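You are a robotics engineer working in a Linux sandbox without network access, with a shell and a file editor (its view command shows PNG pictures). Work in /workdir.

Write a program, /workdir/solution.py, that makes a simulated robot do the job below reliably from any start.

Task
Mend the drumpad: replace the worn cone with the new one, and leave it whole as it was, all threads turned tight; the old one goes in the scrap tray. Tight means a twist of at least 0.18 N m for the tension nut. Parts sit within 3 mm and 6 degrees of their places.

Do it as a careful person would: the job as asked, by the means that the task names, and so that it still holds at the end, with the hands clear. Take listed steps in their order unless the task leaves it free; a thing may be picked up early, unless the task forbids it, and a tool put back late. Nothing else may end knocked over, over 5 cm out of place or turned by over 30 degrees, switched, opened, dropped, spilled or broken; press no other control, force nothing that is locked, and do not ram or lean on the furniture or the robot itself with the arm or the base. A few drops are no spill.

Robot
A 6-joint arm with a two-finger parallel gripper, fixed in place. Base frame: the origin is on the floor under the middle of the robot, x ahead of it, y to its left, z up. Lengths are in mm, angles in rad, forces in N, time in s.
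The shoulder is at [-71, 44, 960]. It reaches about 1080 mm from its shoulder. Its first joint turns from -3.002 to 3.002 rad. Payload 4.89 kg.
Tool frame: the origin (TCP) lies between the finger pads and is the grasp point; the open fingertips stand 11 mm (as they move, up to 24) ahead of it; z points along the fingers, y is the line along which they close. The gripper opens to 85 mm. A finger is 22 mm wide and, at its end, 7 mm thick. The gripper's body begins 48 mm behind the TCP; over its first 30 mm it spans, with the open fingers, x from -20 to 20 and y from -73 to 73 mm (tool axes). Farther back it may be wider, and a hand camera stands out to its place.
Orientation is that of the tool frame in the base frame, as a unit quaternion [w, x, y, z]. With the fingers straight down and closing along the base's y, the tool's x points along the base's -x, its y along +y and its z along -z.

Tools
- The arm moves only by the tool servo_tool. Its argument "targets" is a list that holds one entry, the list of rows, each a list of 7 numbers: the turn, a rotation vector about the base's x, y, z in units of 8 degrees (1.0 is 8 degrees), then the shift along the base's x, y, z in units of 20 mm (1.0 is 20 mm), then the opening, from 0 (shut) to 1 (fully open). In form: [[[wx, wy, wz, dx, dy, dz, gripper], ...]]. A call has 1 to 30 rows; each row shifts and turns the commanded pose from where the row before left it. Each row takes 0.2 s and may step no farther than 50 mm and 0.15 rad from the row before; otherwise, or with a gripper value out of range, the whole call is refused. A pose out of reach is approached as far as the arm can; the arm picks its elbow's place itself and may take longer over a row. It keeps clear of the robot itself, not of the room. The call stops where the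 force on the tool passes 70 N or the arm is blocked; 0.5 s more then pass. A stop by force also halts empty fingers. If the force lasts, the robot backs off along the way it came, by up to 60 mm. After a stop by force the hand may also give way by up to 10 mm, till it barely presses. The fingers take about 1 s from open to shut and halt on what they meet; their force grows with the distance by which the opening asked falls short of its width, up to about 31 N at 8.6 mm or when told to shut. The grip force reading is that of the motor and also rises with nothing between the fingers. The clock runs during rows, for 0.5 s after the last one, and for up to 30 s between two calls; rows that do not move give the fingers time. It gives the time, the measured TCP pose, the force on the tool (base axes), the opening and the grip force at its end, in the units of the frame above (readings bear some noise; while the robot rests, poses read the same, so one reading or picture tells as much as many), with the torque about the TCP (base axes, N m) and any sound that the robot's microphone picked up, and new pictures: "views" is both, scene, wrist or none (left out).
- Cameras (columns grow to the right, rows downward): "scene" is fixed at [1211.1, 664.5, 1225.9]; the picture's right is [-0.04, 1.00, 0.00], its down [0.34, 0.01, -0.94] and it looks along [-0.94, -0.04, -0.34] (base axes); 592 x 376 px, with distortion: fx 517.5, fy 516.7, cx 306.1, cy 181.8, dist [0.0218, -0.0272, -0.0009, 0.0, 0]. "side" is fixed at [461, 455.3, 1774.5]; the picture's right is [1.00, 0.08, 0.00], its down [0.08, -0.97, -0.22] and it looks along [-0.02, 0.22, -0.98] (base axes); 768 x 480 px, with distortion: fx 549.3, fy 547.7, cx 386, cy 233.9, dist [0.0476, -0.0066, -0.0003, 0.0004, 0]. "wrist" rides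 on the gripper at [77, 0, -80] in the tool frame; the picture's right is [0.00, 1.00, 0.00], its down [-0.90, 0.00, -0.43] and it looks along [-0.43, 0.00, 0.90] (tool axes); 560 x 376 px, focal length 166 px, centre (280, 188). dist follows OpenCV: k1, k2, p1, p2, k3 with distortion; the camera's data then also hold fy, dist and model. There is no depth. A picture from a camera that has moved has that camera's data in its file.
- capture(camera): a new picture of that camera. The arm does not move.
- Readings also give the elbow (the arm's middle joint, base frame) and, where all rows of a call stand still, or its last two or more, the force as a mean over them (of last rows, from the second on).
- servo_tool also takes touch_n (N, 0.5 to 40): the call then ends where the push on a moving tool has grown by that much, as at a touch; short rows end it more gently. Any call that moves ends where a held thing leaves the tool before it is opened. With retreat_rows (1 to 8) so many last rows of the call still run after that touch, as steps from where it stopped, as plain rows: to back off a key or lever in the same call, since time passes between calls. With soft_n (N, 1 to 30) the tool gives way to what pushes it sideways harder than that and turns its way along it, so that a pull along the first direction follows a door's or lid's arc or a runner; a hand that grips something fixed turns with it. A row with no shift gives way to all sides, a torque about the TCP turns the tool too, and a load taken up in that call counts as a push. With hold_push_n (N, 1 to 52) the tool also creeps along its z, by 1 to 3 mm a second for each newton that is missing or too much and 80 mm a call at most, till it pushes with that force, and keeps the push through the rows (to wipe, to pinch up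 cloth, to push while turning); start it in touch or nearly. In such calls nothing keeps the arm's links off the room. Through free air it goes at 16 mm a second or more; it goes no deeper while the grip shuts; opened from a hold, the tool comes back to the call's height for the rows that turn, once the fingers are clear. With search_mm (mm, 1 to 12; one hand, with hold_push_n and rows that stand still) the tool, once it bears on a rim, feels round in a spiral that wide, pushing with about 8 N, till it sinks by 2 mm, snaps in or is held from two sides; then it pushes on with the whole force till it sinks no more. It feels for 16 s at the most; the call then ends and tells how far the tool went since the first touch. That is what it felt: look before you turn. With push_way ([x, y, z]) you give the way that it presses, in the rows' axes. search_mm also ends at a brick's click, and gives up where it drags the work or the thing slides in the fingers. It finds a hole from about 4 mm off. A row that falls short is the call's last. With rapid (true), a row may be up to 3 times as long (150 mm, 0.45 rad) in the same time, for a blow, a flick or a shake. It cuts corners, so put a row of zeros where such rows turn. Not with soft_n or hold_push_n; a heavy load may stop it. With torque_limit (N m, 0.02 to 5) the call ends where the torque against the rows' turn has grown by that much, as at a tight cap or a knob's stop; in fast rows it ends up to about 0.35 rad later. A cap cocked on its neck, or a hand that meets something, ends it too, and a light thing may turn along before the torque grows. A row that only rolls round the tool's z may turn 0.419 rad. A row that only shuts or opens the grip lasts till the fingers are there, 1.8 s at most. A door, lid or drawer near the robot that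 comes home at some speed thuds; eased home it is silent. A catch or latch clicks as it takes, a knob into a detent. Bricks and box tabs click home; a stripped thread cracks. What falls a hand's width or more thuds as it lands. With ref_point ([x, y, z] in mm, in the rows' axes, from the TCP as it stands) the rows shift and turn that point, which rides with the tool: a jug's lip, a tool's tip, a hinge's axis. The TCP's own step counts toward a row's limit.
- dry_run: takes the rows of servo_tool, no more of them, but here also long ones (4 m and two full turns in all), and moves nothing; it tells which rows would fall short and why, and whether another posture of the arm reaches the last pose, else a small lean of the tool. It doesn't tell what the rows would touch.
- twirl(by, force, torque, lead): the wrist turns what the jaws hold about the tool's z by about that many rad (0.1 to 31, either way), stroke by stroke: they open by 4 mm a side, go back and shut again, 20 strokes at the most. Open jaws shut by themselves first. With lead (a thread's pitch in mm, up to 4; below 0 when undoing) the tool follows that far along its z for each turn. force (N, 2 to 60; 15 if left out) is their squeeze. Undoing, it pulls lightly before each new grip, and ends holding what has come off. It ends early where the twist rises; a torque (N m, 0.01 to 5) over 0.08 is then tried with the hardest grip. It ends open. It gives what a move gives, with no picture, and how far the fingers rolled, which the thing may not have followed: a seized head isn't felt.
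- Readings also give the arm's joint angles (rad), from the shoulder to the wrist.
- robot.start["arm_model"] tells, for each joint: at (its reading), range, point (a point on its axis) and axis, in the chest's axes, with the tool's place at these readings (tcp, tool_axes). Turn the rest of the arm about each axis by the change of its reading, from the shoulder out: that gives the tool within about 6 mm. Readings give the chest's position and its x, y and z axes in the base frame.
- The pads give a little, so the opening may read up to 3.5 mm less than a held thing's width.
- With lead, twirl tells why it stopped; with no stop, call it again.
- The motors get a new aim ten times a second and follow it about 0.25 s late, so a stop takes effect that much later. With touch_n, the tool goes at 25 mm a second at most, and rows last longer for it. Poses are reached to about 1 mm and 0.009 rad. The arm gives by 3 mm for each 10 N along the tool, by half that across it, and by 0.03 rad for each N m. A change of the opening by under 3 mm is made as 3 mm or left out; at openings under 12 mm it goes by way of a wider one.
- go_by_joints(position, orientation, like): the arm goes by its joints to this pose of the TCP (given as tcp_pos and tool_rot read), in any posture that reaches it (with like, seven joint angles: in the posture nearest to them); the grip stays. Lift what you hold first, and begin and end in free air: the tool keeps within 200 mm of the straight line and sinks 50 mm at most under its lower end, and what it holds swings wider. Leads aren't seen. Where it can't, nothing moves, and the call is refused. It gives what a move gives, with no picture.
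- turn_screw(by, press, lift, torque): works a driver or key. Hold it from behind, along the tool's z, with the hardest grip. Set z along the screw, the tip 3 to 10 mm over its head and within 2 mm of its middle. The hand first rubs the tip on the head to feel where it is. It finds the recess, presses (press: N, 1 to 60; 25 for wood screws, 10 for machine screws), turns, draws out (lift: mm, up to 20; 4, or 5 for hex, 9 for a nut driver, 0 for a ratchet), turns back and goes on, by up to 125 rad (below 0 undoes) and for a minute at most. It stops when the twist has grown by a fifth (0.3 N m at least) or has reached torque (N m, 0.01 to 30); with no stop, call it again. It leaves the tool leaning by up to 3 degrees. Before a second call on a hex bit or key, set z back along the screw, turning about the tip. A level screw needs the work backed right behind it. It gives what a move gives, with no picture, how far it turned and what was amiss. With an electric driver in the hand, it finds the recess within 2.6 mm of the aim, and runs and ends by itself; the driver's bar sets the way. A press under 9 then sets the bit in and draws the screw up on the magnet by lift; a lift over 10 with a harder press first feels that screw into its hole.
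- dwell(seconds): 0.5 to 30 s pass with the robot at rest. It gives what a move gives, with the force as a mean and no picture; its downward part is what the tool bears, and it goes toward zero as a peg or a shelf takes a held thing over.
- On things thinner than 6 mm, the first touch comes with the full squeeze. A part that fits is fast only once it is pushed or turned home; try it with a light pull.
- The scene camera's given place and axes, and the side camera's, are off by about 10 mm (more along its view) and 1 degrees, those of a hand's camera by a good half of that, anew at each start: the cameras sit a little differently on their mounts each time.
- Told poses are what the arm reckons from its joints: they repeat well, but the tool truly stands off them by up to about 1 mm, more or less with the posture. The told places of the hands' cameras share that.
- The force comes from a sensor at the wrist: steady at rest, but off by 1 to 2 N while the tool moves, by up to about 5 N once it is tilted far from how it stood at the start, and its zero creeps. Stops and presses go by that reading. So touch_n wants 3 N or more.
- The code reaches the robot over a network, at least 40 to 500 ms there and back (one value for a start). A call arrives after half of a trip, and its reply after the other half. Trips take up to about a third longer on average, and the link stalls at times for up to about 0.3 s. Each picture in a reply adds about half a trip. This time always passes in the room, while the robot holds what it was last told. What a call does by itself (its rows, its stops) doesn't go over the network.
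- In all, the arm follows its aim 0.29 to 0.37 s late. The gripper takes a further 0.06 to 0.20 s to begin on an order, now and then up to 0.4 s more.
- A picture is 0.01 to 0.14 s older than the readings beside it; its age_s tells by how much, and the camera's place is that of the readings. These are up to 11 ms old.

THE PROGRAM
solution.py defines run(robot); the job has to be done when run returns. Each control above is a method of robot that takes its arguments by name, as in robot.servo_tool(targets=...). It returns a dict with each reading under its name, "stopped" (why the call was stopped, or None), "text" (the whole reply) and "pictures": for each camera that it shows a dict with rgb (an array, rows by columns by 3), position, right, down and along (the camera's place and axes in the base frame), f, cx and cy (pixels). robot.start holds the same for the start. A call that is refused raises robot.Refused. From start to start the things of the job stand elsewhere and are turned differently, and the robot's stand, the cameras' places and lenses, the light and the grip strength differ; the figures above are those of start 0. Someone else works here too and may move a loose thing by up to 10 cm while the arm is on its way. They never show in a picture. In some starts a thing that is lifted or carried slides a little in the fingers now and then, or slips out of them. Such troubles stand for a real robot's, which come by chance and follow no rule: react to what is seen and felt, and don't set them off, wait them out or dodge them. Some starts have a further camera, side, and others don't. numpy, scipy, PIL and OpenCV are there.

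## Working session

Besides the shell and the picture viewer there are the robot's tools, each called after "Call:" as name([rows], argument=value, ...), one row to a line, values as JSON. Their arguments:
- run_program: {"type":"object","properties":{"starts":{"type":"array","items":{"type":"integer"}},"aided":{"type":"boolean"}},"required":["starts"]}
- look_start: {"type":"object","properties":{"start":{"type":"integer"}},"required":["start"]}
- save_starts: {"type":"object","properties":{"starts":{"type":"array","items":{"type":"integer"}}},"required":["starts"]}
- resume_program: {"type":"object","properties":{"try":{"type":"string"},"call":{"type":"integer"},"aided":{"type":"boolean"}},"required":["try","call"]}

Start 0 reads:
clock: 0.0
tcp_pos: [93.3, 515.8, 1039.9]
tool_rot: [0.0, 0.0, 1.0, 0.0]
wrist_force: [-0.3, -0.1, 0.0]
wrist_torque: [0.01, -0.04, 0.0]
width: 85.2
finger_force: 0.0
joint angles: [1.244, 0.049, 0.0, 1.785, 1.836, 1.571, 1.244]
elbow: [60.0, 22.1, 1383.9]
chest position: [0.0, -0.1, 960.0]
chest axes: [[1.0, 0.0, 0.0], [0.0, 1.0, 0.0], [0.0, 0.0, 1.0]]
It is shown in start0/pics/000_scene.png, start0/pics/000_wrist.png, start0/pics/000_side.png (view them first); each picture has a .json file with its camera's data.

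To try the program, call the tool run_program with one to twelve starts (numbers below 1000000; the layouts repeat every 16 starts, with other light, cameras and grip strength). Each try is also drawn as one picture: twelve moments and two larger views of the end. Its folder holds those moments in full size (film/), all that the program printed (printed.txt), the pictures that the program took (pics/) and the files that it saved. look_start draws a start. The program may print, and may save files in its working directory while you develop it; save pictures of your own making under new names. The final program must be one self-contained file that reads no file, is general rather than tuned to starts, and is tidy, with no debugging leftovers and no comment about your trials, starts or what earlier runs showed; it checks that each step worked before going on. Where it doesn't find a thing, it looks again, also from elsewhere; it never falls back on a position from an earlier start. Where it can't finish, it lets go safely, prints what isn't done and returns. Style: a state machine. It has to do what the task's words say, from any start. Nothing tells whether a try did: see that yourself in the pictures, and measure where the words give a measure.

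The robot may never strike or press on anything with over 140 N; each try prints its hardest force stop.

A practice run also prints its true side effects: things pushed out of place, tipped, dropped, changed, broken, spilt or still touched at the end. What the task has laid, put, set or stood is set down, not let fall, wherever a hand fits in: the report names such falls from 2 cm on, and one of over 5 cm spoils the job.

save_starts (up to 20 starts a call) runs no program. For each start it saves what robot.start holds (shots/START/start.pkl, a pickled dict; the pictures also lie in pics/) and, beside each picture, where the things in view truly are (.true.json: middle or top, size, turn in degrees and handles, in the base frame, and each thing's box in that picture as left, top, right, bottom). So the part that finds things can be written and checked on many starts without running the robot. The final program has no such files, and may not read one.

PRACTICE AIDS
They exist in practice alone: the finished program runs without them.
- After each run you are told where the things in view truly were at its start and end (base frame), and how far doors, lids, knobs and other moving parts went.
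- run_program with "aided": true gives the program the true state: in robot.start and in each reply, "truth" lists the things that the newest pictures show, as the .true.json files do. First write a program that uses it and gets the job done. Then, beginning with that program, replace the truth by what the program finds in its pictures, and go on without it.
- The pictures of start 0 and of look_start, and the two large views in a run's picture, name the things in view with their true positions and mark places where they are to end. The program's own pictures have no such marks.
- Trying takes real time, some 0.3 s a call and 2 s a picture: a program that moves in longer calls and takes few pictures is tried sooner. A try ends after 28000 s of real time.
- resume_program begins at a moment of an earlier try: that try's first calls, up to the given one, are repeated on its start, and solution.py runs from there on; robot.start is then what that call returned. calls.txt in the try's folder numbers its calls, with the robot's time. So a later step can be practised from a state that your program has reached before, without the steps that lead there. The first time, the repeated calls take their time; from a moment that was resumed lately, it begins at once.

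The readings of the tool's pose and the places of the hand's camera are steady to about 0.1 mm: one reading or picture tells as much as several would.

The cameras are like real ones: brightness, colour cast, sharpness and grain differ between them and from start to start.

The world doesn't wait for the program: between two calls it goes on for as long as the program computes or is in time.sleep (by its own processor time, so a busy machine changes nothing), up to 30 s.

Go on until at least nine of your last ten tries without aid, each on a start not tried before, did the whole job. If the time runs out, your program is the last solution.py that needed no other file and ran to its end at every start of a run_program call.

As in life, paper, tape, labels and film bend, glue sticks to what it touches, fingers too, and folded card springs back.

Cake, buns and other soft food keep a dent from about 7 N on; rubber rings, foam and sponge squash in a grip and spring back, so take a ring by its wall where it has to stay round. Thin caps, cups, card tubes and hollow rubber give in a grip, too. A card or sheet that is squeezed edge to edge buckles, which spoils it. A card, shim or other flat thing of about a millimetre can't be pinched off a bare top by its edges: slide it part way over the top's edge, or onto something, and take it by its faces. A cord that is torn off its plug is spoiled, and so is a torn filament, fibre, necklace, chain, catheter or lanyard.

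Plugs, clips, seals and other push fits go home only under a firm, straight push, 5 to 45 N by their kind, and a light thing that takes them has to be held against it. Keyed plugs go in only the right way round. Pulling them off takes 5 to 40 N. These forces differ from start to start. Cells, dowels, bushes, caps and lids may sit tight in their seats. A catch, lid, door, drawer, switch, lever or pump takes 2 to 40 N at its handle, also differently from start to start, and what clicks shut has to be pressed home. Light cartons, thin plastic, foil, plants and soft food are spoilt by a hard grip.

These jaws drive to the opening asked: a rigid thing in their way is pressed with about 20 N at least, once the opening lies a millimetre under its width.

```bash
cd /workdir; ls -laR . | head -50; for f in start0/pics/*.json; do echo $f; cat $f; echo; done
```

```text
.:
total 16
drwxr-xr-x  4 agent agent 4096 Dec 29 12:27 .
drwxr-xr-x 22 root  root  4096 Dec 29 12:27 ..
drwxr-xr-x  2 agent agent 4096 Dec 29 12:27 pics
drwxr-xr-x  3 agent agent 4096 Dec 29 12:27 start0

./pics:
total 8
drwxr-xr-x 2 agent agent 4096 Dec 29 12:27 .
drwxr-xr-x 4 agent agent 4096 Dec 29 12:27 ..

./start0:
total 12
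drwxr-xr-x 3 agent agent 4096 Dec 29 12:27 .
drwxr-xr-x 4 agent agent 4096 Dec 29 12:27 ..
drwxr-xr-x 2 agent agent 4096 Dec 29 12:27 pics

./start0/pics:
total 1152
drwxr-xr-x 2 agent agent   4096 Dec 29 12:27 .
drwxr-xr-x 3 agent agent   4096 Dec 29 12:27 ..
-rw-r--r-- 1 agent agent    273 Jan  1  1970 000_scene.json
-rw-r--r-- 1 agent agent 291966 Jan  1  1970 000_scene.png
-rw-r--r-- 1 agent agent    271 Jan  1  1970 000_side.json
-rw-r--r-- 1 agent agent 494098 Jan  1  1970 000_side.png
-rw-r--r-- 1 agent agent    188 Jan  1  1970 000_wrist.json
-rw-r--r-- 1 agent agent 367575 Jan  1  1970 000_wrist.png
start0/pics/000_scene.json
{"position": [1211.1, 664.5, 1225.9], "right": [-0.0413, 0.9991, 0.0], "down": [0.3412, 0.0141, -0.9399], "along": [-0.9391, -0.0389, -0.3415], "f": 517.5, "cx": 306.1, "cy": 181.8, "fy": 516.7, "dist": [0.0218, -0.0272, -0.0009, 0.0, 0], "model": "radial", "age_s": 0.091}
start0/pics/000_side.json
{"position": [461.0, 455.3, 1774.5], "right": [0.9966, 0.082, 0.0], "down": [0.08, -0.9726, -0.2182], "along": [-0.0179, 0.2174, -0.9759], "f": 549.3, "cx": 386.0, "cy": 233.9, "fy": 547.7, "dist": [0.0476, -0.0066, -0.0003, 0.0004, 0], "model": "radial", "age_s": 0.094}
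start0/pics/000_wrist.json
{"position": [16.9, 516.4, 1119.2], "right": [0.0006, 1.0, -0.0014], "down": [0.9023, 0.0, 0.431], "along": [0.431, -0.0015, -0.9023], "f": 165.8, "cx": 280.0, "cy": 188.0, "age_s": 0.031}
```

View /workdir/start0/pics/000_scene.png

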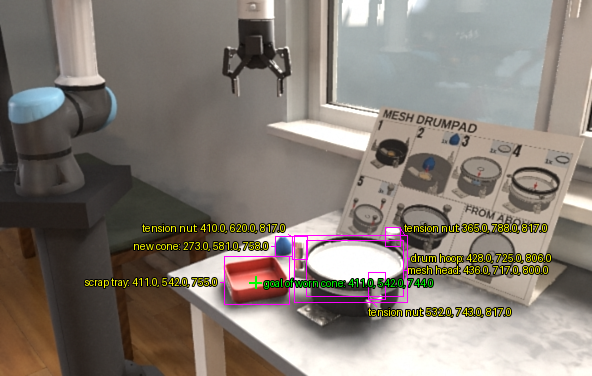

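View /workdir/start0/pics/000_wrist.png

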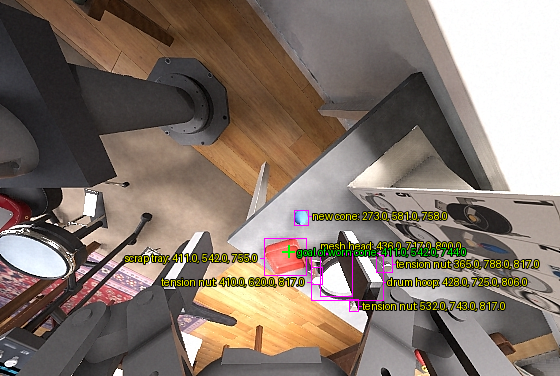

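View /workdir/start0/pics/000_side.png

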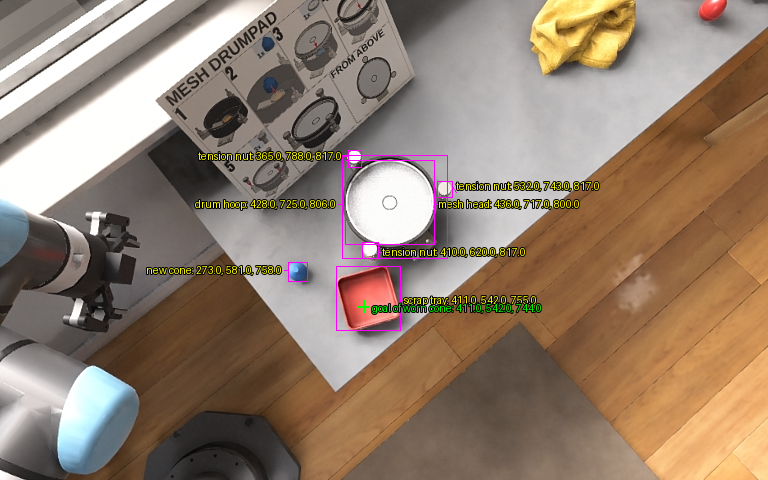

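Call:
save_starts(starts=[0,1,2,3,4,5,6,7,8,9,10,11,12,13,14,15])

```text
shots/0: start.pkl, pics/000_scene.true.json, pics/000_wrist.true.json, pics/000_side.true.json
shots/1: start.pkl, pics/000_scene.true.json, pics/000_wrist.true.json, pics/000_side.true.json
shots/2: start.pkl, pics/000_scene.true.json, pics/000_wrist.true.json, pics/000_side.true.json
shots/3: start.pkl, pics/000_scene.true.json, pics/000_wrist.true.json, pics/000_side.true.json
shots/4: start.pkl, pics/000_scene.true.json, pics/000_wrist.true.json, pics/000_side.true.json
shots/5: start.pkl, pics/000_scene.true.json, pics/000_wrist.true.json, pics/000_side.true.json
shots/6: start.pkl, pics/000_scene.true.json, pics/000_wrist.true.json, pics/000_side.true.json
shots/7: start.pkl, pics/000_scene.true.json, pics/000_wrist.true.json, pics/000_side.true.json
shots/8: start.pkl, pics/000_scene.true.json, pics/000_wrist.true.json, pics/000_side.true.json
shots/9: start.pkl, pics/000_scene.true.json, pics/000_wrist.true.json, pics/000_side.true.json
shots/10: start.pkl, pics/000_scene.true.json, pics/000_wrist.true.json, pics/000_side.true.json
shots/11: start.pkl, pics/000_scene.true.json, pics/000_wrist.true.json, pics/000_side.true.json
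shots/12: start.pkl, pics/000_scene.true.json, pics/000_wrist.true.json, pics/000_side.true.json
shots/13: start.pkl, pics/000_scene.true.json, pics/000_wrist.true.json, pics/000_side.true.json
shots/14: start.pkl, pics/000_scene.true.json, pics/000_wrist.true.json, pics/000_side.true.json
shots/15: start.pkl, pics/000_scene.true.json, pics/000_wrist.true.json, pics/000_side.true.json
```

```bash
cd /workdir; nproc; free -g; python3 -c "import cv2, numpy, scipy; print(cv2.__version__, numpy.__version__, scipy.__version__)"; python3 --version; pip list 2>/dev/null | head -50
```

```text
2
               total        used        free      shared  buff/cache   available
Mem:               3           0           3           0           0           3
Swap:              0           0           0
4.12.0 2.3.5 1.16.1
Python 3.13.15
```

```bash
cd /workdir; ls -la shots/0 shots/0/pics; for f in shots/0/pics/*.true.json; do echo $f; cat $f; echo; done; python3 -c "
import pickle
d=pickle.load(open('shots/0/start.pkl','rb'))
for k,v in d.items():
    if k=='pictures':
        for c,p in v.items():
            print(c,{a:(b if a!='rgb' else b.shape) for a,b in p.items()})
    else: print(k,v)
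"
```

```text
shots/0:
total 2368
drwxr-xr-x  3 agent agent    4096 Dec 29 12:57 .
drwxr-xr-x 18 agent agent    4096 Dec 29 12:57 ..
drwxr-xr-x  2 agent agent    4096 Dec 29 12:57 pics
-rw-r--r--  1 agent agent 2408650 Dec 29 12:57 start.pkl

shots/0/pics:
total 1164
drwxr-xr-x 2 agent agent   4096 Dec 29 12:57 .
drwxr-xr-x 3 agent agent   4096 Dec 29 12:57 ..
-rw-r--r-- 1 agent agent    273 Jan  1  1970 000_scene.json
-rw-r--r-- 1 agent agent 288375 Jan  1  1970 000_scene.png
-rw-r--r-- 1 agent agent   1298 Jan  1  1970 000_scene.true.json
-rw-r--r-- 1 agent agent    271 Jan  1  1970 000_side.json
-rw-r--r-- 1 agent agent 498052 Jan  1  1970 000_side.png
-rw-r--r-- 1 agent agent   1298 Jan  1  1970 000_side.true.json
-rw-r--r-- 1 agent agent    188 Jan  1  1970 000_wrist.json
-rw-r--r-- 1 agent agent 366507 Jan  1  1970 000_wrist.png
-rw-r--r-- 1 agent agent   1298 Jan  1  1970 000_wrist.true.json
shots/0/pics/000_scene.true.json
{"time_s": 0.0, "things": [{"name": "new cone", "centre": [273.0, 581.0, 758.0], "size": [35.0, 35.0, 36.0], "yaw": 146.0, "tilt": 0, "foot_top_z": [740.0, 775.0], "box": [275, 236, 292, 256]}, {"name": "mesh head", "centre": [436.0, 717.0, 800.0], "size": [171.0, 171.0, 17.0], "yaw": 45.0, "tilt": 0, "foot_top_z": [792.0, 809.0], "box": [306, 240, 403, 296]}, {"name": "drum hoop", "centre": [428.0, 725.0, 806.0], "size": [192.0, 196.0, 20.0], "yaw": 45.0, "tilt": 0, "foot_top_z": [796.0, 816.0], "box": [294, 235, 407, 302]}, {"name": "tension nut", "centre": [365.0, 788.0, 817.0], "size": [26.0, 26.0, 35.0], "yaw": 45.0, "tilt": 0, "foot_top_z": [800.0, 835.0], "box": [385, 227, 400, 246]}, {"name": "tension nut", "centre": [410.0, 620.0, 817.0], "size": [26.0, 26.0, 35.0], "yaw": 45.0, "tilt": 0, "foot_top_z": [800.0, 835.0], "box": [292, 236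, 307, 259]}, {"name": "tension nut", "centre": [532.0, 743.0, 817.0], "size": [26.0, 26.0, 35.0], "yaw": 45.0, "tilt": 0, "foot_top_z": [800.0, 835.0], "box": [368, 272, 385, 299]}, {"name": "scrap tray", "top": [411.0, 542.0, 744.0], "size": [94.0, 94.0], "yaw": 21.0}, {"name": "scrap tray", "centre": [411.0, 542.0, 755.0], "size": [100.0, 100.0, 30.0], "yaw": 21.0, "tilt": 0, "foot_top_z": [740.0, 770.0], "box": [224, 256, 289, 304]}]}
shots/0/pics/000_side.true.json
{"time_s": 0.0, "things": [{"name": "new cone", "centre": [273.0, 581.0, 758.0], "size": [35.0, 35.0, 36.0], "yaw": 146.0, "tilt": 0, "foot_top_z": [740.0, 775.0], "box": [288, 262, 307, 281]}, {"name": "mesh head", "centre": [436.0, 717.0, 800.0], "size": [171.0, 171.0, 17.0], "yaw": 45.0, "tilt": 0, "foot_top_z": [792.0, 809.0], "box": [345, 160, 434, 244]}, {"name": "drum hoop", "centre": [428.0, 725.0, 806.0], "size": [192.0, 196.0, 20.0], "yaw": 45.0, "tilt": 0, "foot_top_z": [796.0, 816.0], "box": [342, 155, 447, 258]}, {"name": "tension nut", "centre": [365.0, 788.0, 817.0], "size": [26.0, 26.0, 35.0], "yaw": 45.0, "tilt": 0, "foot_top_z": [800.0, 835.0], "box": [348, 150, 361, 167]}, {"name": "tension nut", "centre": [410.0, 620.0, 817.0], "size": [26.0, 26.0, 35.0], "yaw": 45.0, "tilt": 0, "foot_top_z": [800.0, 835.0], "box": [362, 242, 378, 258]}, {"name": "tension nut", "centre": [532.0, 743.0, 817.0], "size": [26.0, 26.0, 35.0], "yaw": 45.0, "tilt": 0, "foot_top_z": [800.0, 835.0], "box": [437, 181, 452, 197]}, {"name": "scrap tray", "top": [411.0, 542.0, 744.0], "size": [94.0, 94.0], "yaw": 21.0}, {"name": "scrap tray", "centre": [411.0, 542.0, 755.0], "size": [100.0, 100.0, 30.0], "yaw": 21.0, "tilt": 0, "foot_top_z": [740.0, 770.0], "box": [336, 266, 400, 330]}]}
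shots/0/pics/000_wrist.true.json
{"time_s": 0.0, "things": [{"name": "new cone", "centre": [273.0, 581.0, 758.0], "size": [35.0, 35.0, 36.0], "yaw": 146.0, "tilt": 0, "foot_top_z": [740.0, 775.0], "box": [294, 210, 308, 225]}, {"name": "mesh head", "centre": [436.0, 717.0, 800.0], "size": [171.0, 171.0, 17.0], "yaw": 45.0, "tilt": 0, "foot_top_z": [792.0, 809.0], "box": [320, 254, 352, 296]}, {"name": "drum hoop", "centre": [428.0, 725.0, 806.0], "size": [192.0, 196.0, 20.0], "yaw": 45.0, "tilt": 0, "foot_top_z": [796.0, 816.0], "box": [311, 253, 383, 300]}, {"name": "tension nut", "centre": [365.0, 788.0, 817.0], "size": [26.0, 26.0, 35.0], "yaw": 45.0, "tilt": 0, "foot_top_z": [800.0, 835.0], "box": [376, 255, 392, 272]}, {"name": "tension nut", "centre": [410.0, 620.0, 817.0], "size": [26.0, 26.0, 35.0], "yaw": 45.0, "tilt": 0, "foot_top_z": [800.0, 835.0], "box": [311, 267, 322, 284]}, {"name": "tension nut", "centre": [532.0, 743.0, 817.0], "size": [26.0, 26.0, 35.0], "yaw": 45.0, "tilt": 0, "foot_top_z": [800.0, 835.0], "box": [349, 299, 358, 311]}, {"name": "scrap tray", "top": [411.0, 542.0, 744.0], "size": [94.0, 94.0], "yaw": 21.0}, {"name": "scrap tray", "centre": [411.0, 542.0, 755.0], "size": [100.0, 100.0, 30.0], "yaw": 21.0, "tilt": 0, "foot_top_z": [740.0, 770.0], "box": [264, 238, 306, 275]}]}
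stopped None
text clock: 0.0
tcp_pos: [93.3, 515.8, 1039.9]
tool_rot: [0.0, 0.0, 1.0, 0.0]
wrist_force: [-0.3, -0.1, 0.0]
wrist_torque: [0.01, -0.04, 0.0]
width: 85.2
finger_force: 0.0
joint angles: [1.244, 0.049, 0.0, 1.785, 1.836, 1.571, 1.244]
elbow: [60.0, 22.1, 1383.9]
chest position: [0.0, -0.1, 960.0]
chest axes: [[1.0, 0.0, 0.0], [0.0, 1.0, 0.0], [0.0, 0.0, 1.0]]
clock 0.0
tcp_pos [93.3, 515.8, 1039.9]
tool_rot [0.0, 0.0, 1.0, 0.0]
wrist_force [-0.3, -0.1, 0.0]
wrist_torque [0.01, -0.04, 0.0]
width 85.2
finger_force 0.0
joint angles [1.244, 0.049, 0.0, 1.785, 1.836, 1.571, 1.244]
elbow [60.0, 22.1, 1383.9]
chest position [0.0, -0.1, 960.0]
chest axes [[1.0, 0.0, 0.0], [0.0, 1.0, 0.0], [0.0, 0.0, 1.0]]
scene {'position': array([1211.1,  664.5, 1225.9]), 'right': array([-0.0413,  0.9991,  0.    ]), 'down': array([ 0.3412,  0.0141, -0.9399]), 'along': array([-0.9391, -0.0389, -0.3415]), 'f': 517.5, 'cx': 306.1, 'cy': 181.8, 'fy': 516.7, 'dist': array([ 0.0218, -0.0272, -0.0009,  0.    ,  0.    ]), 'model': 'radial', 'age_s': 0.091, 'rgb': (376, 592, 3)}
wrist {'position': array([  16.9,  516.4, 1119.2]), 'right': array([ 6.0e-04,  1.0e+00, -1.4e-03]), 'down': array([0.9023, 0.    , 0.431 ]), 'along': array([ 0.431 , -0.0015, -0.9023]), 'f': 165.8, 'cx': 280.0, 'cy': 188.0, 'age_s': 0.031, 'rgb': (376, 560, 3)}
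side {'position': array([ 461. ,  455.3, 1774.5]), 'right': array([0.9966, 0.082 , 0.    ]), 'down': array([ 0.08  , -0.9726, -0.2182]), 'along': array([-0.0179,  0.2174, -0.9759]), 'f': 549.3, 'cx': 386.0, 'cy': 233.9, 'fy': 547.7, 'dist': array([ 0.0476, -0.0066, -0.0003,  0.0004,  0.    ]), 'model': 'radial', 'age_s': 0.094, 'rgb': (480, 768, 3)}
arm_model {'at': [1.24372, 0.04922, 0.0, 1.78617, 1.83539, 1.57062, 1.24372], 'range': [[-2.96706, 2.96706], [-1.65806, 1.95477], [0.0, 0.0], [0.03491, 2.86234], [-1.15192, 4.76475], [-2.96706, 2.96706], [-3.05433, 3.05433]], 'point': [[60.0, 0.0, 0.0], [-70.7, 44.3, 0.0], [-70.7, 44.3, 0.0], [60.1, 22.0, 424.5], [181.7, 380.3, 322.0], [61.4, 421.1, 322.0], [93.5, 515.8, 222.0]], 'axis': [[0.0, 0.0, 1.0], [-0.947, 0.3213, 0.0], [0.0, 0.0, 0.0], [-0.947, 0.3213, 0.0], [0.947, -0.3213, 0.0], [-0.3213, -0.947, 0.0], [-0.0001, 0.0, -1.0]], 'slides': [False, False, False, False, False, False, False], 'tcp': [93.5, 515.8, 80.0], 'tool_axes': [[-1.0, 0.0, 0.0001], [0.0, 1.0, 0.0], [-0.0001, 0.0, -1.0]]}
```

```bash
cd /workdir; mkdir -p v; cat > overview.py <<'E'
import pickle, json, numpy as np, cv2, glob
for s in range(16):
    d=pickle.load(open(f'shots/{s}/start.pkl','rb'))
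    print('==',s,d['tcp_pos'],d['tool_rot'],d['chest position'],list(d['pictures']), d['joint angles'], d['arm_model']['point'][:2])
    for c,p in d['pictures'].items():
        print('   ',c,p['rgb'].shape,p['position'],p['along'],p['f'],p.get('dist'))
    seen=set()
    for f in glob.glob(f'shots/{s}/pics/*.true.json'):
        for t in json.load(open(f))['things']:
            k=(t['name'],tuple(t.get('centre',t.get('top'))))
            if k in seen: continue
            seen.add(k)
            print('      ',t['name'],t.get('centre',t.get('top')),t['size'],t['yaw'],t.get('foot_top_z'))
E
python3 overview.py
```

```text
== 0 [93.3, 515.8, 1039.9] [0.0, 0.0, 1.0, 0.0] [0.0, -0.1, 960.0] ['scene', 'wrist', 'side'] [1.244, 0.049, 0.0, 1.785, 1.836, 1.571, 1.244] [[60.0, 0.0, 0.0], [-70.7, 44.3, 0.0]]
    scene (376, 592, 3) [1211.1  664.5 1225.9] [-0.9391 -0.0389 -0.3415] 517.5 [ 0.0218 -0.0272 -0.0009  0.      0.    ]
    wrist (376, 560, 3) [  16.9  516.4 1119.2] [ 0.431  -0.0015 -0.9023] 165.8 None
    side (480, 768, 3) [ 461.   455.3 1774.5] [-0.0179  0.2174 -0.9759] 549.3 [ 0.0476 -0.0066 -0.0003  0.0004  0.    ]
       new cone [273.0, 581.0, 758.0] [35.0, 35.0, 36.0] 146.0 [740.0, 775.0]
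       mesh head [436.0, 717.0, 800.0] [171.0, 171.0, 17.0] 45.0 [792.0, 809.0]
       drum hoop [428.0, 725.0, 806.0] [192.0, 196.0, 20.0] 45.0 [796.0, 816.0]
       tension nut [365.0, 788.0, 817.0] [26.0, 26.0, 35.0] 45.0 [800.0, 835.0]
       tension nut [410.0, 620.0, 817.0] [26.0, 26.0, 35.0] 45.0 [800.0, 835.0]
       tension nut [532.0, 743.0, 817.0] [26.0, 26.0, 35.0] 45.0 [800.0, 835.0]
       scrap tray [411.0, 542.0, 744.0] [94.0, 94.0] 21.0 None
       scrap tray [411.0, 542.0, 755.0] [100.0, 100.0, 30.0] 21.0 [740.0, 770.0]
== 1 [494.2, -163.0, 1103.5] [0.0, 0.001, 1.0, -0.001] [0.1, -0.0, 960.1] ['scene', 'wrist', 'side'] [-0.653, -0.11, 0.0, 1.775, 1.667, 1.571, -0.651] [[60.0, 0.0, 0.0], [143.7, 109.7, 0.0]]
    scene (376, 592, 3) [-203.5 -439.6 1412.4] [ 0.7828  0.4979 -0.3731] 517.5 [ 0.0218 -0.0272 -0.0009  0.      0.    ]
    wrist (376, 560, 3) [ 417.1 -163.4 1182.3] [ 0.4312 -0.0019 -0.9022] 165.8 None
    side (480, 768, 3) [ 953.6  -27.2 1788. ] [-0.2523  0.1976 -0.9473] 585.7 [ 0.0476 -0.0066 -0.0003  0.0004  0.    ]
       new cone [805.0, 383.0, 758.0] [35.0, 35.0, 36.0] 97.0 [740.0, 775.0]
       mesh head [865.0, 299.0, 800.0] [171.0, 171.0, 17.0] 0.0 [792.0, 809.0]
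       drum hoop [865.0, 310.0, 806.0] [192.0, 196.0, 20.0] 0.0 [796.0, 816.0]
       tension nut [865.0, 399.0, 817.0] [26.0, 26.0, 35.0] 0.0 [800.0, 835.0]
       tension nut [778.0, 249.0, 817.0] [26.0, 26.0, 35.0] 0.0 [800.0, 835.0]
       tension nut [952.0, 249.0, 817.0] [26.0, 26.0, 35.0] 0.0 [800.0, 835.0]
       scrap tray [707.0, 295.0, 744.0] [94.0, 94.0] -95.0 None
== 2 [-27.3, 461.2, 1027.2] [0.0, 0.0, 1.0, 0.0] [0.0, -0.0, 960.1] ['scene', 'wrist', 'side'] [1.468, -0.059, 0.0, 1.929, 1.869, 1.571, 1.468] [[60.0, 0.0, 0.0], [-77.3, 14.2, 0.0]]
    scene (376, 592, 3) [ 311.6 -362.5 1152.5] [ 0.036   0.9727 -0.2291] 517.5 [ 0.0218 -0.0272 -0.0009  0.      0.    ]
    wrist (376, 560, 3) [-103.8  461.5 1106.1] [ 4.295e-01  5.000e-04 -9.031e-01] 165.8 None
    side (480, 768, 3) [ 473.5  175.1 1739. ] [-0.0222  0.4919 -0.8704] 654.2 [ 0.0476 -0.0066 -0.0003  0.0004  0.    ]
       new cone [531.0, 594.0, 758.0] [35.0, 35.0, 36.0] -108.0 [740.0, 775.0]
       mesh head [400.0, 682.0, 800.0] [171.0, 171.0, 17.0] 45.0 [792.0, 809.0]
       drum hoop [392.0, 690.0, 806.0] [192.0, 196.0, 20.0] 45.0 [796.0, 816.0]
       tension nut [329.0, 752.0, 817.0] [26.0, 26.0, 35.0] 45.0 [800.0, 835.0]
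       tension nut [374.0, 585.0, 817.0] [26.0, 26.0, 35.0] 45.0 [800.0, 835.0]
       tension nut [497.0, 708.0, 817.0] [26.0, 26.0, 35.0] 45.0 [800.0, 835.0]
       scrap tray [297.0, 586.0, 744.0] [94.0, 94.0] -55.0 None
       scrap tray [297.0, 586.0, 755.0] [100.0, 100.0, 30.0] -55.0 [740.0, 770.0]
== 3 [-105.7, 457.7, 1118.4] [0.0, 0.0, 1.0, 0.0] [0.1, 0.1, 960.2] ['scene', 'wrist', 'side'] [1.639, -0.054, 0.0, 1.686, 1.63, 1.571, 1.639] [[60.0, 0.0, 0.0], [-77.7, -9.4, 0.0]]
    scene (376, 592, 3) [ 956.3  973.3 1274.3] [-0.8374 -0.354  -0.4165] 496.7 [ 0.0218 -0.0272 -0.0009  0.      0.    ]
    wrist (376, 560, 3) [-181.7  458.1 1197.7] [ 0.4317  0.0016 -0.902 ] 165.8 None
    side (480, 768, 3) [ 592.6  559.8 1743.5] [-0.4085  0.144  -0.9013] 499.6 [ 0.0476 -0.0066 -0.0003  0.0004  0.    ]
       new cone [182.0, 789.0, 758.0] [35.0, 35.0, 36.0] 122.0 [740.0, 775.0]
       mesh head [365.0, 788.0, 800.0] [171.0, 171.0, 17.0] 45.0 [792.0, 809.0]
       drum hoop [357.0, 796.0, 806.0] [192.0, 196.0, 20.0] 45.0 [796.0, 816.0]
       tension nut [294.0, 858.0, 817.0] [26.0, 26.0, 35.0] 45.0 [800.0, 835.0]
       tension nut [339.0, 691.0, 817.0] [26.0, 26.0, 35.0] 45.0 [800.0, 835.0]
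       tension nut [461.0, 814.0, 817.0] [26.0, 26.0, 35.0] 45.0 [800.0, 835.0]
       scrap tray [276.0, 625.0, 744.0] [94.0, 94.0] 171.0 None
== 4 [571.0, 259.4, 1074.6] [-0.001, -0.001, 1.0, -0.001] [-0.1, -0.1, 959.9] ['scene', 'wrist', 'side'] [0.234, 0.168, 0.0, 1.562, 1.728, 1.571, 0.232] [[60.0, 0.0, 0.0], [28.0, 134.2, 0.0]]
    scene (376, 592, 3) [ 263.1 -190.9 1235.6] [ 0.1826  0.9197 -0.3476] 517.5 [ 0.0218 -0.0272 -0.0009  0.      0.    ]
    wrist (376, 560, 3) [ 494.4  260.  1154. ] [ 0.4283 -0.0012 -0.9037] 165.8 None
    side (480, 768, 3) [ 523.   586.9 1779.5] [-0.2231  0.1145 -0.968 ] 654.2 [ 0.0476 -0.0066 -0.0003  0.0004  0.    ]
       new cone [94.0, 673.0, 758.0] [35.0, 35.0, 36.0] 68.0 [740.0, 775.0]
       mesh head [330.0, 752.0, 800.0] [171.0, 171.0, 17.0] 45.0 [792.0, 809.0]
       drum hoop [322.0, 760.0, 806.0] [192.0, 196.0, 20.0] 45.0 [796.0, 816.0]
       tension nut [259.0, 823.0, 817.0] [26.0, 26.0, 35.0] 45.0 [800.0, 835.0]
       tension nut [304.0, 656.0, 817.0] [26.0, 26.0, 35.0] 45.0 [800.0, 835.0]
       tension nut [426.0, 778.0, 817.0] [26.0, 26.0, 35.0] 45.0 [800.0, 835.0]
       scrap tray [231.0, 645.0, 744.0] [94.0, 94.0] 12.0 None
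== 5 [113.9, 515.7, 1074.3] [0.0, 0.0, 1.0, 0.0] [0.0, -0.1, 960.1] ['scene', 'wrist', 'side'] [1.204, 0.035, 0.0, 1.71, 1.745, 1.571, 1.204] [[60.0, 0.0, 0.0], [-68.8, 49.4, 0.0]]
    scene (376, 592, 3) [ 215.5 -468.3 1275.1] [ 0.0662  0.9477 -0.3124] 517.5 [ 0.0218 -0.0272 -0.0009  0.      0.    ]
    wrist (376, 560, 3) [  37.   515.9 1153.3] [ 4.288e-01  1.000e-04 -9.034e-01] 165.8 None
    side (480, 768, 3) [ 526.8  407.1 1664.5] [-0.2861  0.2432 -0.9268] 654.2 [ 0.0476 -0.0066 -0.0003  0.0004  0.    ]
       new cone [105.0, 609.0, 758.0] [35.0, 35.0, 36.0] 37.0 [740.0, 775.0]
       mesh head [294.0, 717.0, 800.0] [171.0, 171.0, 17.0] 45.0 [792.0, 809.0]
       drum hoop [286.0, 725.0, 806.0] [192.0, 196.0, 20.0] 45.0 [796.0, 816.0]
       tension nut [223.0, 788.0, 817.0] [26.0, 26.0, 35.0] 45.0 [800.0, 835.0]
       tension nut [268.0, 620.0, 817.0] [26.0, 26.0, 35.0] 45.0 [800.0, 835.0]
       tension nut [391.0, 743.0, 817.0] [26.0, 26.0, 35.0] 45.0 [800.0, 835.0]
       scrap tray [224.0, 548.0, 744.0] [94.0, 94.0] 139.0 None
       scrap tray [224.0, 548.0, 755.0] [100.0, 100.0, 30.0] 139.0 [740.0, 770.0]
       leaflet [96.0, 892.0, 873.0] [420.0, 193.0, 265.0] 49.0 [740.0, 1005.0]
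== 6 [417.2, 384.4, 1026.1] [0.0, 0.0, 1.0, 0.001] [-0.0, -0.0, 960.0] ['scene', 'wrist', 'side'] [0.564, 0.077, 0.0, 1.794, 1.871, 1.571, 0.562] [[60.0, 0.0, 0.0], [-13.7, 116.7, 0.0]]
    scene (376, 592, 3) [1082.6  647.5 1106.4] [-0.978  -0.0567 -0.2009] 517.5 [ 0.0218 -0.0272 -0.0009  0.      0.    ]
    wrist (376, 560, 3) [ 340.2  384.8 1105.3] [ 0.429   0.001  -0.9033] 165.8 None
    side (480, 768, 3) [ 569.   614.6 1680.7] [-0.3751  0.0228 -0.9267] 654.2 [ 0.0476 -0.0066 -0.0003  0.0004  0.    ]
       new cone [113.0, 553.0, 758.0] [35.0, 35.0, 36.0] 103.0 [740.0, 775.0]
       mesh head [294.0, 717.0, 800.0] [171.0, 171.0, 17.0] 45.0 [792.0, 809.0]
       drum hoop [286.0, 725.0, 806.0] [192.0, 196.0, 20.0] 45.0 [796.0, 816.0]
       tension nut [223.0, 788.0, 817.0] [26.0, 26.0, 35.0] 45.0 [800.0, 835.0]
       tension nut [268.0, 620.0, 817.0] [26.0, 26.0, 35.0] 45.0 [800.0, 835.0]
       tension nut [391.0, 743.0, 817.0] [26.0, 26.0, 35.0] 45.0 [800.0, 835.0]
       scrap tray [263.0, 534.0, 744.0] [94.0, 94.0] -53.0 None
       scrap tray [263.0, 534.0, 755.0] [100.0, 100.0, 30.0] -53.0 [740.0, 770.0]
== 7 [-69.9, 539.3, 1080.0] [0.0, 0.0, 1.0, -0.001] [0.0, 0.1, 960.0] ['scene', 'wrist', 'side'] [1.564, 0.12, 0.0, 1.602, 1.723, 1.571, 1.564] [[60.0, 0.0, 0.0], [-78.0, 1.1, 0.0]]
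    scene (376, 592, 3) [ 333.5 -218.9 1243.3] [-0.0937  0.9371 -0.3363] 517.5 [ 0.0218 -0.0272 -0.0009  0.      0.    ]
    wrist (376, 560, 3) [-147.5  539.4 1159.3] [ 0.4291 -0.     -0.9033] 165.8 None
    side (480, 768, 3) [ 750.5  572.4 2062.4] [-0.3815  0.1133 -0.9174] 654.2 [ 0.0476 -0.0066 -0.0003  0.0004  0.    ]
       new cone [242.0, 654.0, 758.0] [35.0, 35.0, 36.0] 168.0 [740.0, 775.0]
       mesh head [365.0, 788.0, 800.0] [171.0, 171.0, 17.0] 45.0 [792.0, 809.0]
       drum hoop [357.0, 796.0, 806.0] [192.0, 196.0, 20.0] 45.0 [796.0, 816.0]
       tension nut [294.0, 858.0, 817.0] [26.0, 26.0, 35.0] 45.0 [800.0, 835.0]
       tension nut [339.0, 691.0, 817.0] [26.0, 26.0, 35.0] 45.0 [800.0, 835.0]
       tension nut [461.0, 814.0, 817.0] [26.0, 26.0, 35.0] 45.0 [800.0, 835.0]
       scrap tray [372.0, 638.0, 744.0] [94.0, 94.0] -51.0 None
== 8 [125.3, 442.0, 1045.2] [0.0, -0.001, 1.0, 0.0] [-0.1, -0.0, 959.9] ['scene', 'wrist', 'side'] [1.119, -0.127, 0.0, 1.941, 1.813, 1.571, 1.119] [[60.0, 0.0, 0.0], [-64.2, 60.2, 0.0]]
    scene (376, 592, 3) [ 356.9 -313.4 1055.8] [ 0.0241  0.9857 -0.1667] 517.5 [ 0.0218 -0.0272 -0.0009  0.      0.    ]
    wrist (376, 560, 3) [  48.1  442.5 1124.4] [ 4.310e-01 -7.000e-04 -9.024e-01] 165.8 None
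    side (480, 768, 3) [ 605.8  478.2 1722. ] [-0.2254  0.0982 -0.9693] 593.5 [ 0.0476 -0.0066 -0.0003  0.0004  0.    ]
       new cone [296.0, 629.0, 758.0] [35.0, 35.0, 36.0] 159.0 [740.0, 775.0]
       mesh head [436.0, 646.0, 800.0] [171.0, 171.0, 17.0] 45.0 [792.0, 809.0]
       drum hoop [428.0, 654.0, 806.0] [192.0, 196.0, 20.0] 45.0 [796.0, 816.0]
       tension nut [365.0, 717.0, 817.0] [26.0, 26.0, 35.0] 45.0 [800.0, 835.0]
       tension nut [410.0, 550.0, 817.0] [26.0, 26.0, 35.0] 45.0 [800.0, 835.0]
       tension nut [532.0, 672.0, 817.0] [26.0, 26.0, 35.0] 45.0 [800.0, 835.0]
       scrap tray [404.0, 473.0, 744.0] [94.0, 94.0] -104.0 None
       scrap tray [404.0, 473.0, 755.0] [100.0, 100.0, 30.0] -104.0 [740.0, 770.0]
       leaflet [221.0, 794.0, 873.0] [420.0, 193.0, 265.0] 44.0 [740.0, 1005.0]
== 9 [508.3, 389.5, 1086.3] [0.001, 0.0, 1.0, 0.0] [0.0, 0.1, 960.0] ['scene', 'wrist', 'side'] [0.489, 0.211, 0.0, 1.482, 1.693, 1.573, 0.487] [[60.0, 0.0, 0.0], [-4.7, 121.9, 0.0]]
    scene (376, 592, 3) [ 351.5 -125.  1235.1] [ 0.0684  0.9046 -0.4207] 482.0 [ 0.0218 -0.0272 -0.0009  0.      0.    ]
    wrist (376, 560, 3) [ 430.5  389.2 1164.9] [ 0.432   0.     -0.9019] 165.8 None
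    side (480, 768, 3) [ 641.4  542.3 1693.2] [-0.3274  0.0342 -0.9443] 654.2 [ 0.0476 -0.0066 -0.0003  0.0004  0.    ]
       new cone [245.0, 582.0, 758.0] [35.0, 35.0, 36.0] -89.0 [740.0, 775.0]
       mesh head [436.0, 717.0, 800.0] [171.0, 171.0, 17.0] 45.0 [792.0, 809.0]
       drum hoop [428.0, 725.0, 806.0] [192.0, 196.0, 20.0] 45.0 [796.0, 816.0]
       tension nut [365.0, 788.0, 817.0] [26.0, 26.0, 35.0] 45.0 [800.0, 835.0]
       tension nut [410.0, 620.0, 817.0] [26.0, 26.0, 35.0] 45.0 [800.0, 835.0]
       tension nut [532.0, 743.0, 817.0] [26.0, 26.0, 35.0] 45.0 [800.0, 835.0]
       scrap tray [374.0, 481.0, 744.0] [94.0, 94.0] 40.0 None
       scrap tray [374.0, 481.0, 755.0] [100.0, 100.0, 30.0] 40.0 [740.0, 770.0]
== 10 [419.3, 258.0, 1071.8] [-0.001, 0.0, 1.0, 0.0] [0.0, 0.0, 960.1] ['scene', 'wrist', 'side'] [0.316, -0.152, 0.0, 1.892, 1.738, 1.571, 0.314] [[60.0, 0.0, 0.0], [17.2, 131.2, 0.0]]
    scene (376, 592, 3) [1210.4  773.4 1152.6] [-0.9541 -0.1365 -0.2665] 507.9 [ 0.0218 -0.0272 -0.0009  0.      0.    ]
    wrist (376, 560, 3) [ 343.   258.3 1151.1] [ 4.285e-01 -3.000e-04 -9.035e-01] 165.8 None
    side (480, 768, 3) [ 422.5  502.4 1781. ] [-0.0076  0.2481 -0.9687] 547.3 [ 0.0476 -0.0066 -0.0003  0.0004  0.    ]
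       new cone [483.0, 805.0, 758.0] [35.0, 35.0, 36.0] 89.0 [740.0, 775.0]
       mesh head [330.0, 823.0, 800.0] [171.0, 171.0, 17.0] 45.0 [792.0, 809.0]
       drum hoop [322.0, 831.0, 806.0] [192.0, 196.0, 20.0] 45.0 [796.0, 816.0]
       tension nut [259.0, 894.0, 817.0] [26.0, 26.0, 35.0] 45.0 [800.0, 835.0]
       tension nut [304.0, 726.0, 817.0] [26.0, 26.0, 35.0] 45.0 [800.0, 835.0]
       tension nut [426.0, 849.0, 817.0] [26.0, 26.0, 35.0] 45.0 [800.0, 835.0]
       scrap tray [266.0, 615.0, 744.0] [94.0, 94.0] 26.0 None
== 11 [48.0, 447.7, 1024.5] [-0.001, 0.0, 1.0, 0.002] [-0.1, 0.2, 960.0] ['scene', 'wrist', 'side'] [1.293, -0.113, 0.0, 1.986, 1.876, 1.567, 1.293] [[60.0, 0.0, 0.0], [-72.7, 37.9, 0.0]]
    scene (376, 592, 3) [1325.9  751.5 1218.9] [-0.9598 -0.1176 -0.2548] 517.5 [ 0.0218 -0.0272 -0.0009  0.      0.    ]
    wrist (376, 560, 3) [ -28.5  447.4 1103.7] [ 0.4289  0.0035 -0.9034] 165.8 None
    side (480, 768, 3) [ 473.7  593.3 1678.9] [-0.2705  0.039  -0.9619] 654.2 [ 0.0476 -0.0066 -0.0003  0.0004  0.    ]
       new cone [183.0, 721.0, 758.0] [35.0, 35.0, 36.0] -37.0 [740.0, 775.0]
       mesh head [294.0, 717.0, 800.0] [171.0, 171.0, 17.0] 45.0 [792.0, 809.0]
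       drum hoop [286.0, 725.0, 806.0] [192.0, 196.0, 20.0] 45.0 [796.0, 816.0]
       tension nut [223.0, 788.0, 817.0] [26.0, 26.0, 35.0] 45.0 [800.0, 835.0]
       tension nut [268.0, 620.0, 817.0] [26.0, 26.0, 35.0] 45.0 [800.0, 835.0]
       tension nut [391.0, 743.0, 817.0] [26.0, 26.0, 35.0] 45.0 [800.0, 835.0]
       scrap tray [182.0, 571.0, 744.0] [94.0, 94.0] -146.0 None
       scrap tray [182.0, 571.0, 755.0] [100.0, 100.0, 30.0] -146.0 [740.0, 770.0]
       leaflet [58.0, 836.0, 873.0] [420.0, 193.0, 265.0] 46.0 [740.0, 1005.0]
== 12 [-172.0, 453.8, 1115.1] [0.0, 0.0, 1.0, 0.0] [0.0, 0.0, 960.1] ['scene', 'wrist', 'side'] [1.777, 0.002, 0.0, 1.641, 1.642, 1.571, 1.777] [[60.0, 0.0, 0.0], [-75.1, -28.3, 0.0]]
    scene (376, 592, 3) [1428.5  557.7 1402.4] [-0.9239  0.1242 -0.3619] 517.5 [ 0.0218 -0.0272 -0.0009  0.      0.    ]
    wrist (376, 560, 3) [-249.5  453.7 1194.3] [ 0.43   -0.0021 -0.9029] 165.8 None
    side (480, 768, 3) [ 417.7  415.4 1822.3] [-0.2116  0.1589 -0.9644] 539.0 [ 0.0476 -0.0066 -0.0003  0.0004  0.    ]
       new cone [175.0, 701.0, 758.0] [35.0, 35.0, 36.0] 121.0 [740.0, 775.0]
       mesh head [365.0, 788.0, 800.0] [171.0, 171.0, 17.0] 45.0 [792.0, 809.0]
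       drum hoop [357.0, 796.0, 806.0] [192.0, 196.0, 20.0] 45.0 [796.0, 816.0]
       tension nut [294.0, 858.0, 817.0] [26.0, 26.0, 35.0] 45.0 [800.0, 835.0]
       tension nut [339.0, 691.0, 817.0] [26.0, 26.0, 35.0] 45.0 [800.0, 835.0]
       tension nut [461.0, 814.0, 817.0] [26.0, 26.0, 35.0] 45.0 [800.0, 835.0]
       scrap tray [296.0, 611.0, 744.0] [94.0, 94.0] -36.0 None
== 13 [104.7, 470.1, 1020.1] [0.0, 0.0, 1.0, 0.0] [0.1, -0.0, 960.1] ['scene', 'wrist', 'side'] [1.189, -0.045, 0.0, 1.934, 1.887, 1.571, 1.187] [[60.0, 0.0, 0.0], [-68.0, 51.6, 0.0]]
    scene (376, 592, 3) [ 312.5 -215.  1251.3] [ 0.0757  0.924  -0.3749] 517.5 [ 0.0218 -0.0272 -0.0009  0.      0.    ]
    wrist (376, 560, 3) [  27.6  470.5 1099.4] [ 4.299e-01  1.000e-04 -9.029e-01] 165.8 None
    side (480, 768, 3) [ 390.6  597.2 1719.4] [ 0.0264 -0.0798 -0.9965] 502.0 [ 0.0476 -0.0066 -0.0003  0.0004  0.    ]
       new cone [428.0, 538.0, 758.0] [35.0, 35.0, 36.0] 43.0 [740.0, 775.0]
       mesh head [400.0, 682.0, 800.0] [171.0, 171.0, 17.0] 45.0 [792.0, 809.0]
       drum hoop [392.0, 690.0, 806.0] [192.0, 196.0, 20.0] 45.0 [796.0, 816.0]
       tension nut [330.0, 752.0, 817.0] [26.0, 26.0, 35.0] 45.0 [800.0, 835.0]
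       tension nut [374.0, 585.0, 817.0] [26.0, 26.0, 35.0] 45.0 [800.0, 835.0]
       tension nut [497.0, 708.0, 817.0] [26.0, 26.0, 35.0] 45.0 [800.0, 835.0]
       scrap tray [267.0, 567.0, 744.0] [94.0, 94.0] 63.0 None
       scrap tray [267.0, 567.0, 755.0] [100.0, 100.0, 30.0] 63.0 [740.0, 770.0]
       leaflet [185.0, 784.0, 873.0] [420.0, 193.0, 265.0] 45.0 [740.0, 1005.0]
== 14 [-209.7, -747.2, 1119.5] [0.0, 0.0, 1.0, 0.0] [0.0, -0.1, 960.2] ['scene', 'wrist', 'side'] [-2.087, 0.803, 0.0, 0.492, 1.295, 1.571, -2.087] [[60.0, 0.0, 0.0], [180.0, -68.2, 0.0]]
    scene (376, 592, 3) [-334.7  -61.1 1116.3] [ 0.6468 -0.7304 -0.2193] 517.5 [ 0.0218 -0.0272 -0.0009  0.      0.    ]
    wrist (376, 560, 3) [-286.7 -746.8 1198.8] [ 4.305e-01 -7.000e-04 -9.026e-01] 165.8 None
    side (480, 768, 3) [-5.0000e-01 -7.3900e+02  1.7691e+03] [ 0.3103 -0.0277 -0.9502] 654.2 [ 0.0476 -0.0066 -0.0003  0.0004  0.    ]
       new cone [320.0, -908.0, 758.0] [35.0, 35.0, 36.0] 7.0 [740.0, 775.0]
       mesh head [349.0, -765.0, 800.0] [171.0, 171.0, 17.0] -90.0 [792.0, 809.0]
       drum hoop [361.0, -765.0, 806.0] [192.0, 196.0, 20.0] -90.0 [796.0, 816.0]
       tension nut [449.0, -765.0, 817.0] [26.0, 26.0, 35.0] -90.0 [800.0, 835.0]
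       tension nut [299.0, -678.0, 817.0] [26.0, 26.0, 35.0] -90.0 [800.0, 835.0]
       tension nut [299.0, -851.0, 817.0] [26.0, 26.0, 35.0] -90.0 [800.0, 835.0]
       scrap tray [323.0, -595.0, 744.0] [94.0, 94.0] -104.0 None
== 15 [518.1, 334.4, 1093.5] [0.001, 0.001, 1.0, 0.001] [-0.1, 0.1, 960.0] ['scene', 'wrist', 'side'] [0.393, 0.145, 0.0, 1.543, 1.689, 1.571, 0.393] [[60.0, 0.0, 0.0], [7.2, 127.5, 0.0]]
    scene (376, 592, 3) [  -5.9  -11.3 1132.1] [ 0.8877  0.3637 -0.2823] 517.5 [ 0.0218 -0.0272 -0.0009  0.      0.    ]
    wrist (376, 560, 3) [ 441.9  334.6 1172.6] [ 0.4316  0.0015 -0.9021] 165.8 None
    side (480, 768, 3) [ 644.8   58.8 1682.1] [ 0.0308  0.2512 -0.9675] 534.6 [ 0.0476 -0.0066 -0.0003  0.0004  0.    ]
       new cone [700.0, 441.0, 758.0] [35.0, 35.0, 36.0] -36.0 [740.0, 775.0]
       mesh head [765.0, 349.0, 800.0] [171.0, 171.0, 17.0] 0.0 [792.0, 809.0]
       drum hoop [765.0, 360.0, 806.0] [192.0, 196.0, 20.0] 0.0 [796.0, 816.0]
       tension nut [765.0, 449.0, 817.0] [26.0, 26.0, 35.0] 0.0 [800.0, 835.0]
       tension nut [679.0, 299.0, 817.0] [26.0, 26.0, 35.0] 0.0 [800.0, 835.0]
       tension nut [852.0, 299.0, 817.0] [26.0, 26.0, 35.0] 0.0 [800.0, 835.0]
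       scrap tray [630.0, 249.0, 744.0] [94.0, 94.0] -66.0 None
       scrap tray [630.0, 249.0, 755.0] [100.0, 100.0, 30.0] -66.0 [740.0, 770.0]
       leaflet [687.0, 619.0, 873.0] [420.0, 193.0, 265.0] 2.0 [740.0, 1005.0]
```

```bash
cd /workdir; python3 -c "
import cv2, numpy as np
ims=[cv2.resize(cv2.imread(f'shots/{s}/pics/000_scene.png'),(592,376)) for s in range(16)]
for k in range(2):
    cv2.imwrite(f'v/scenes{k}.png',np.vstack([np.hstack(ims[8*k+i*3:8*k+min(i*3+3,8)]+([np.zeros_like(ims[0])] if i==2 else [])) for i in range(3)]))
im=cv2.imread('shots/0/pics/000_scene.png')[90:340,200:592]
cv2.imwrite('v/a.png',cv2.resize(im,None,fx=4,fy=4,interpolation=cv2.INTER_CUBIC))
"
```

```text
(no output)
```

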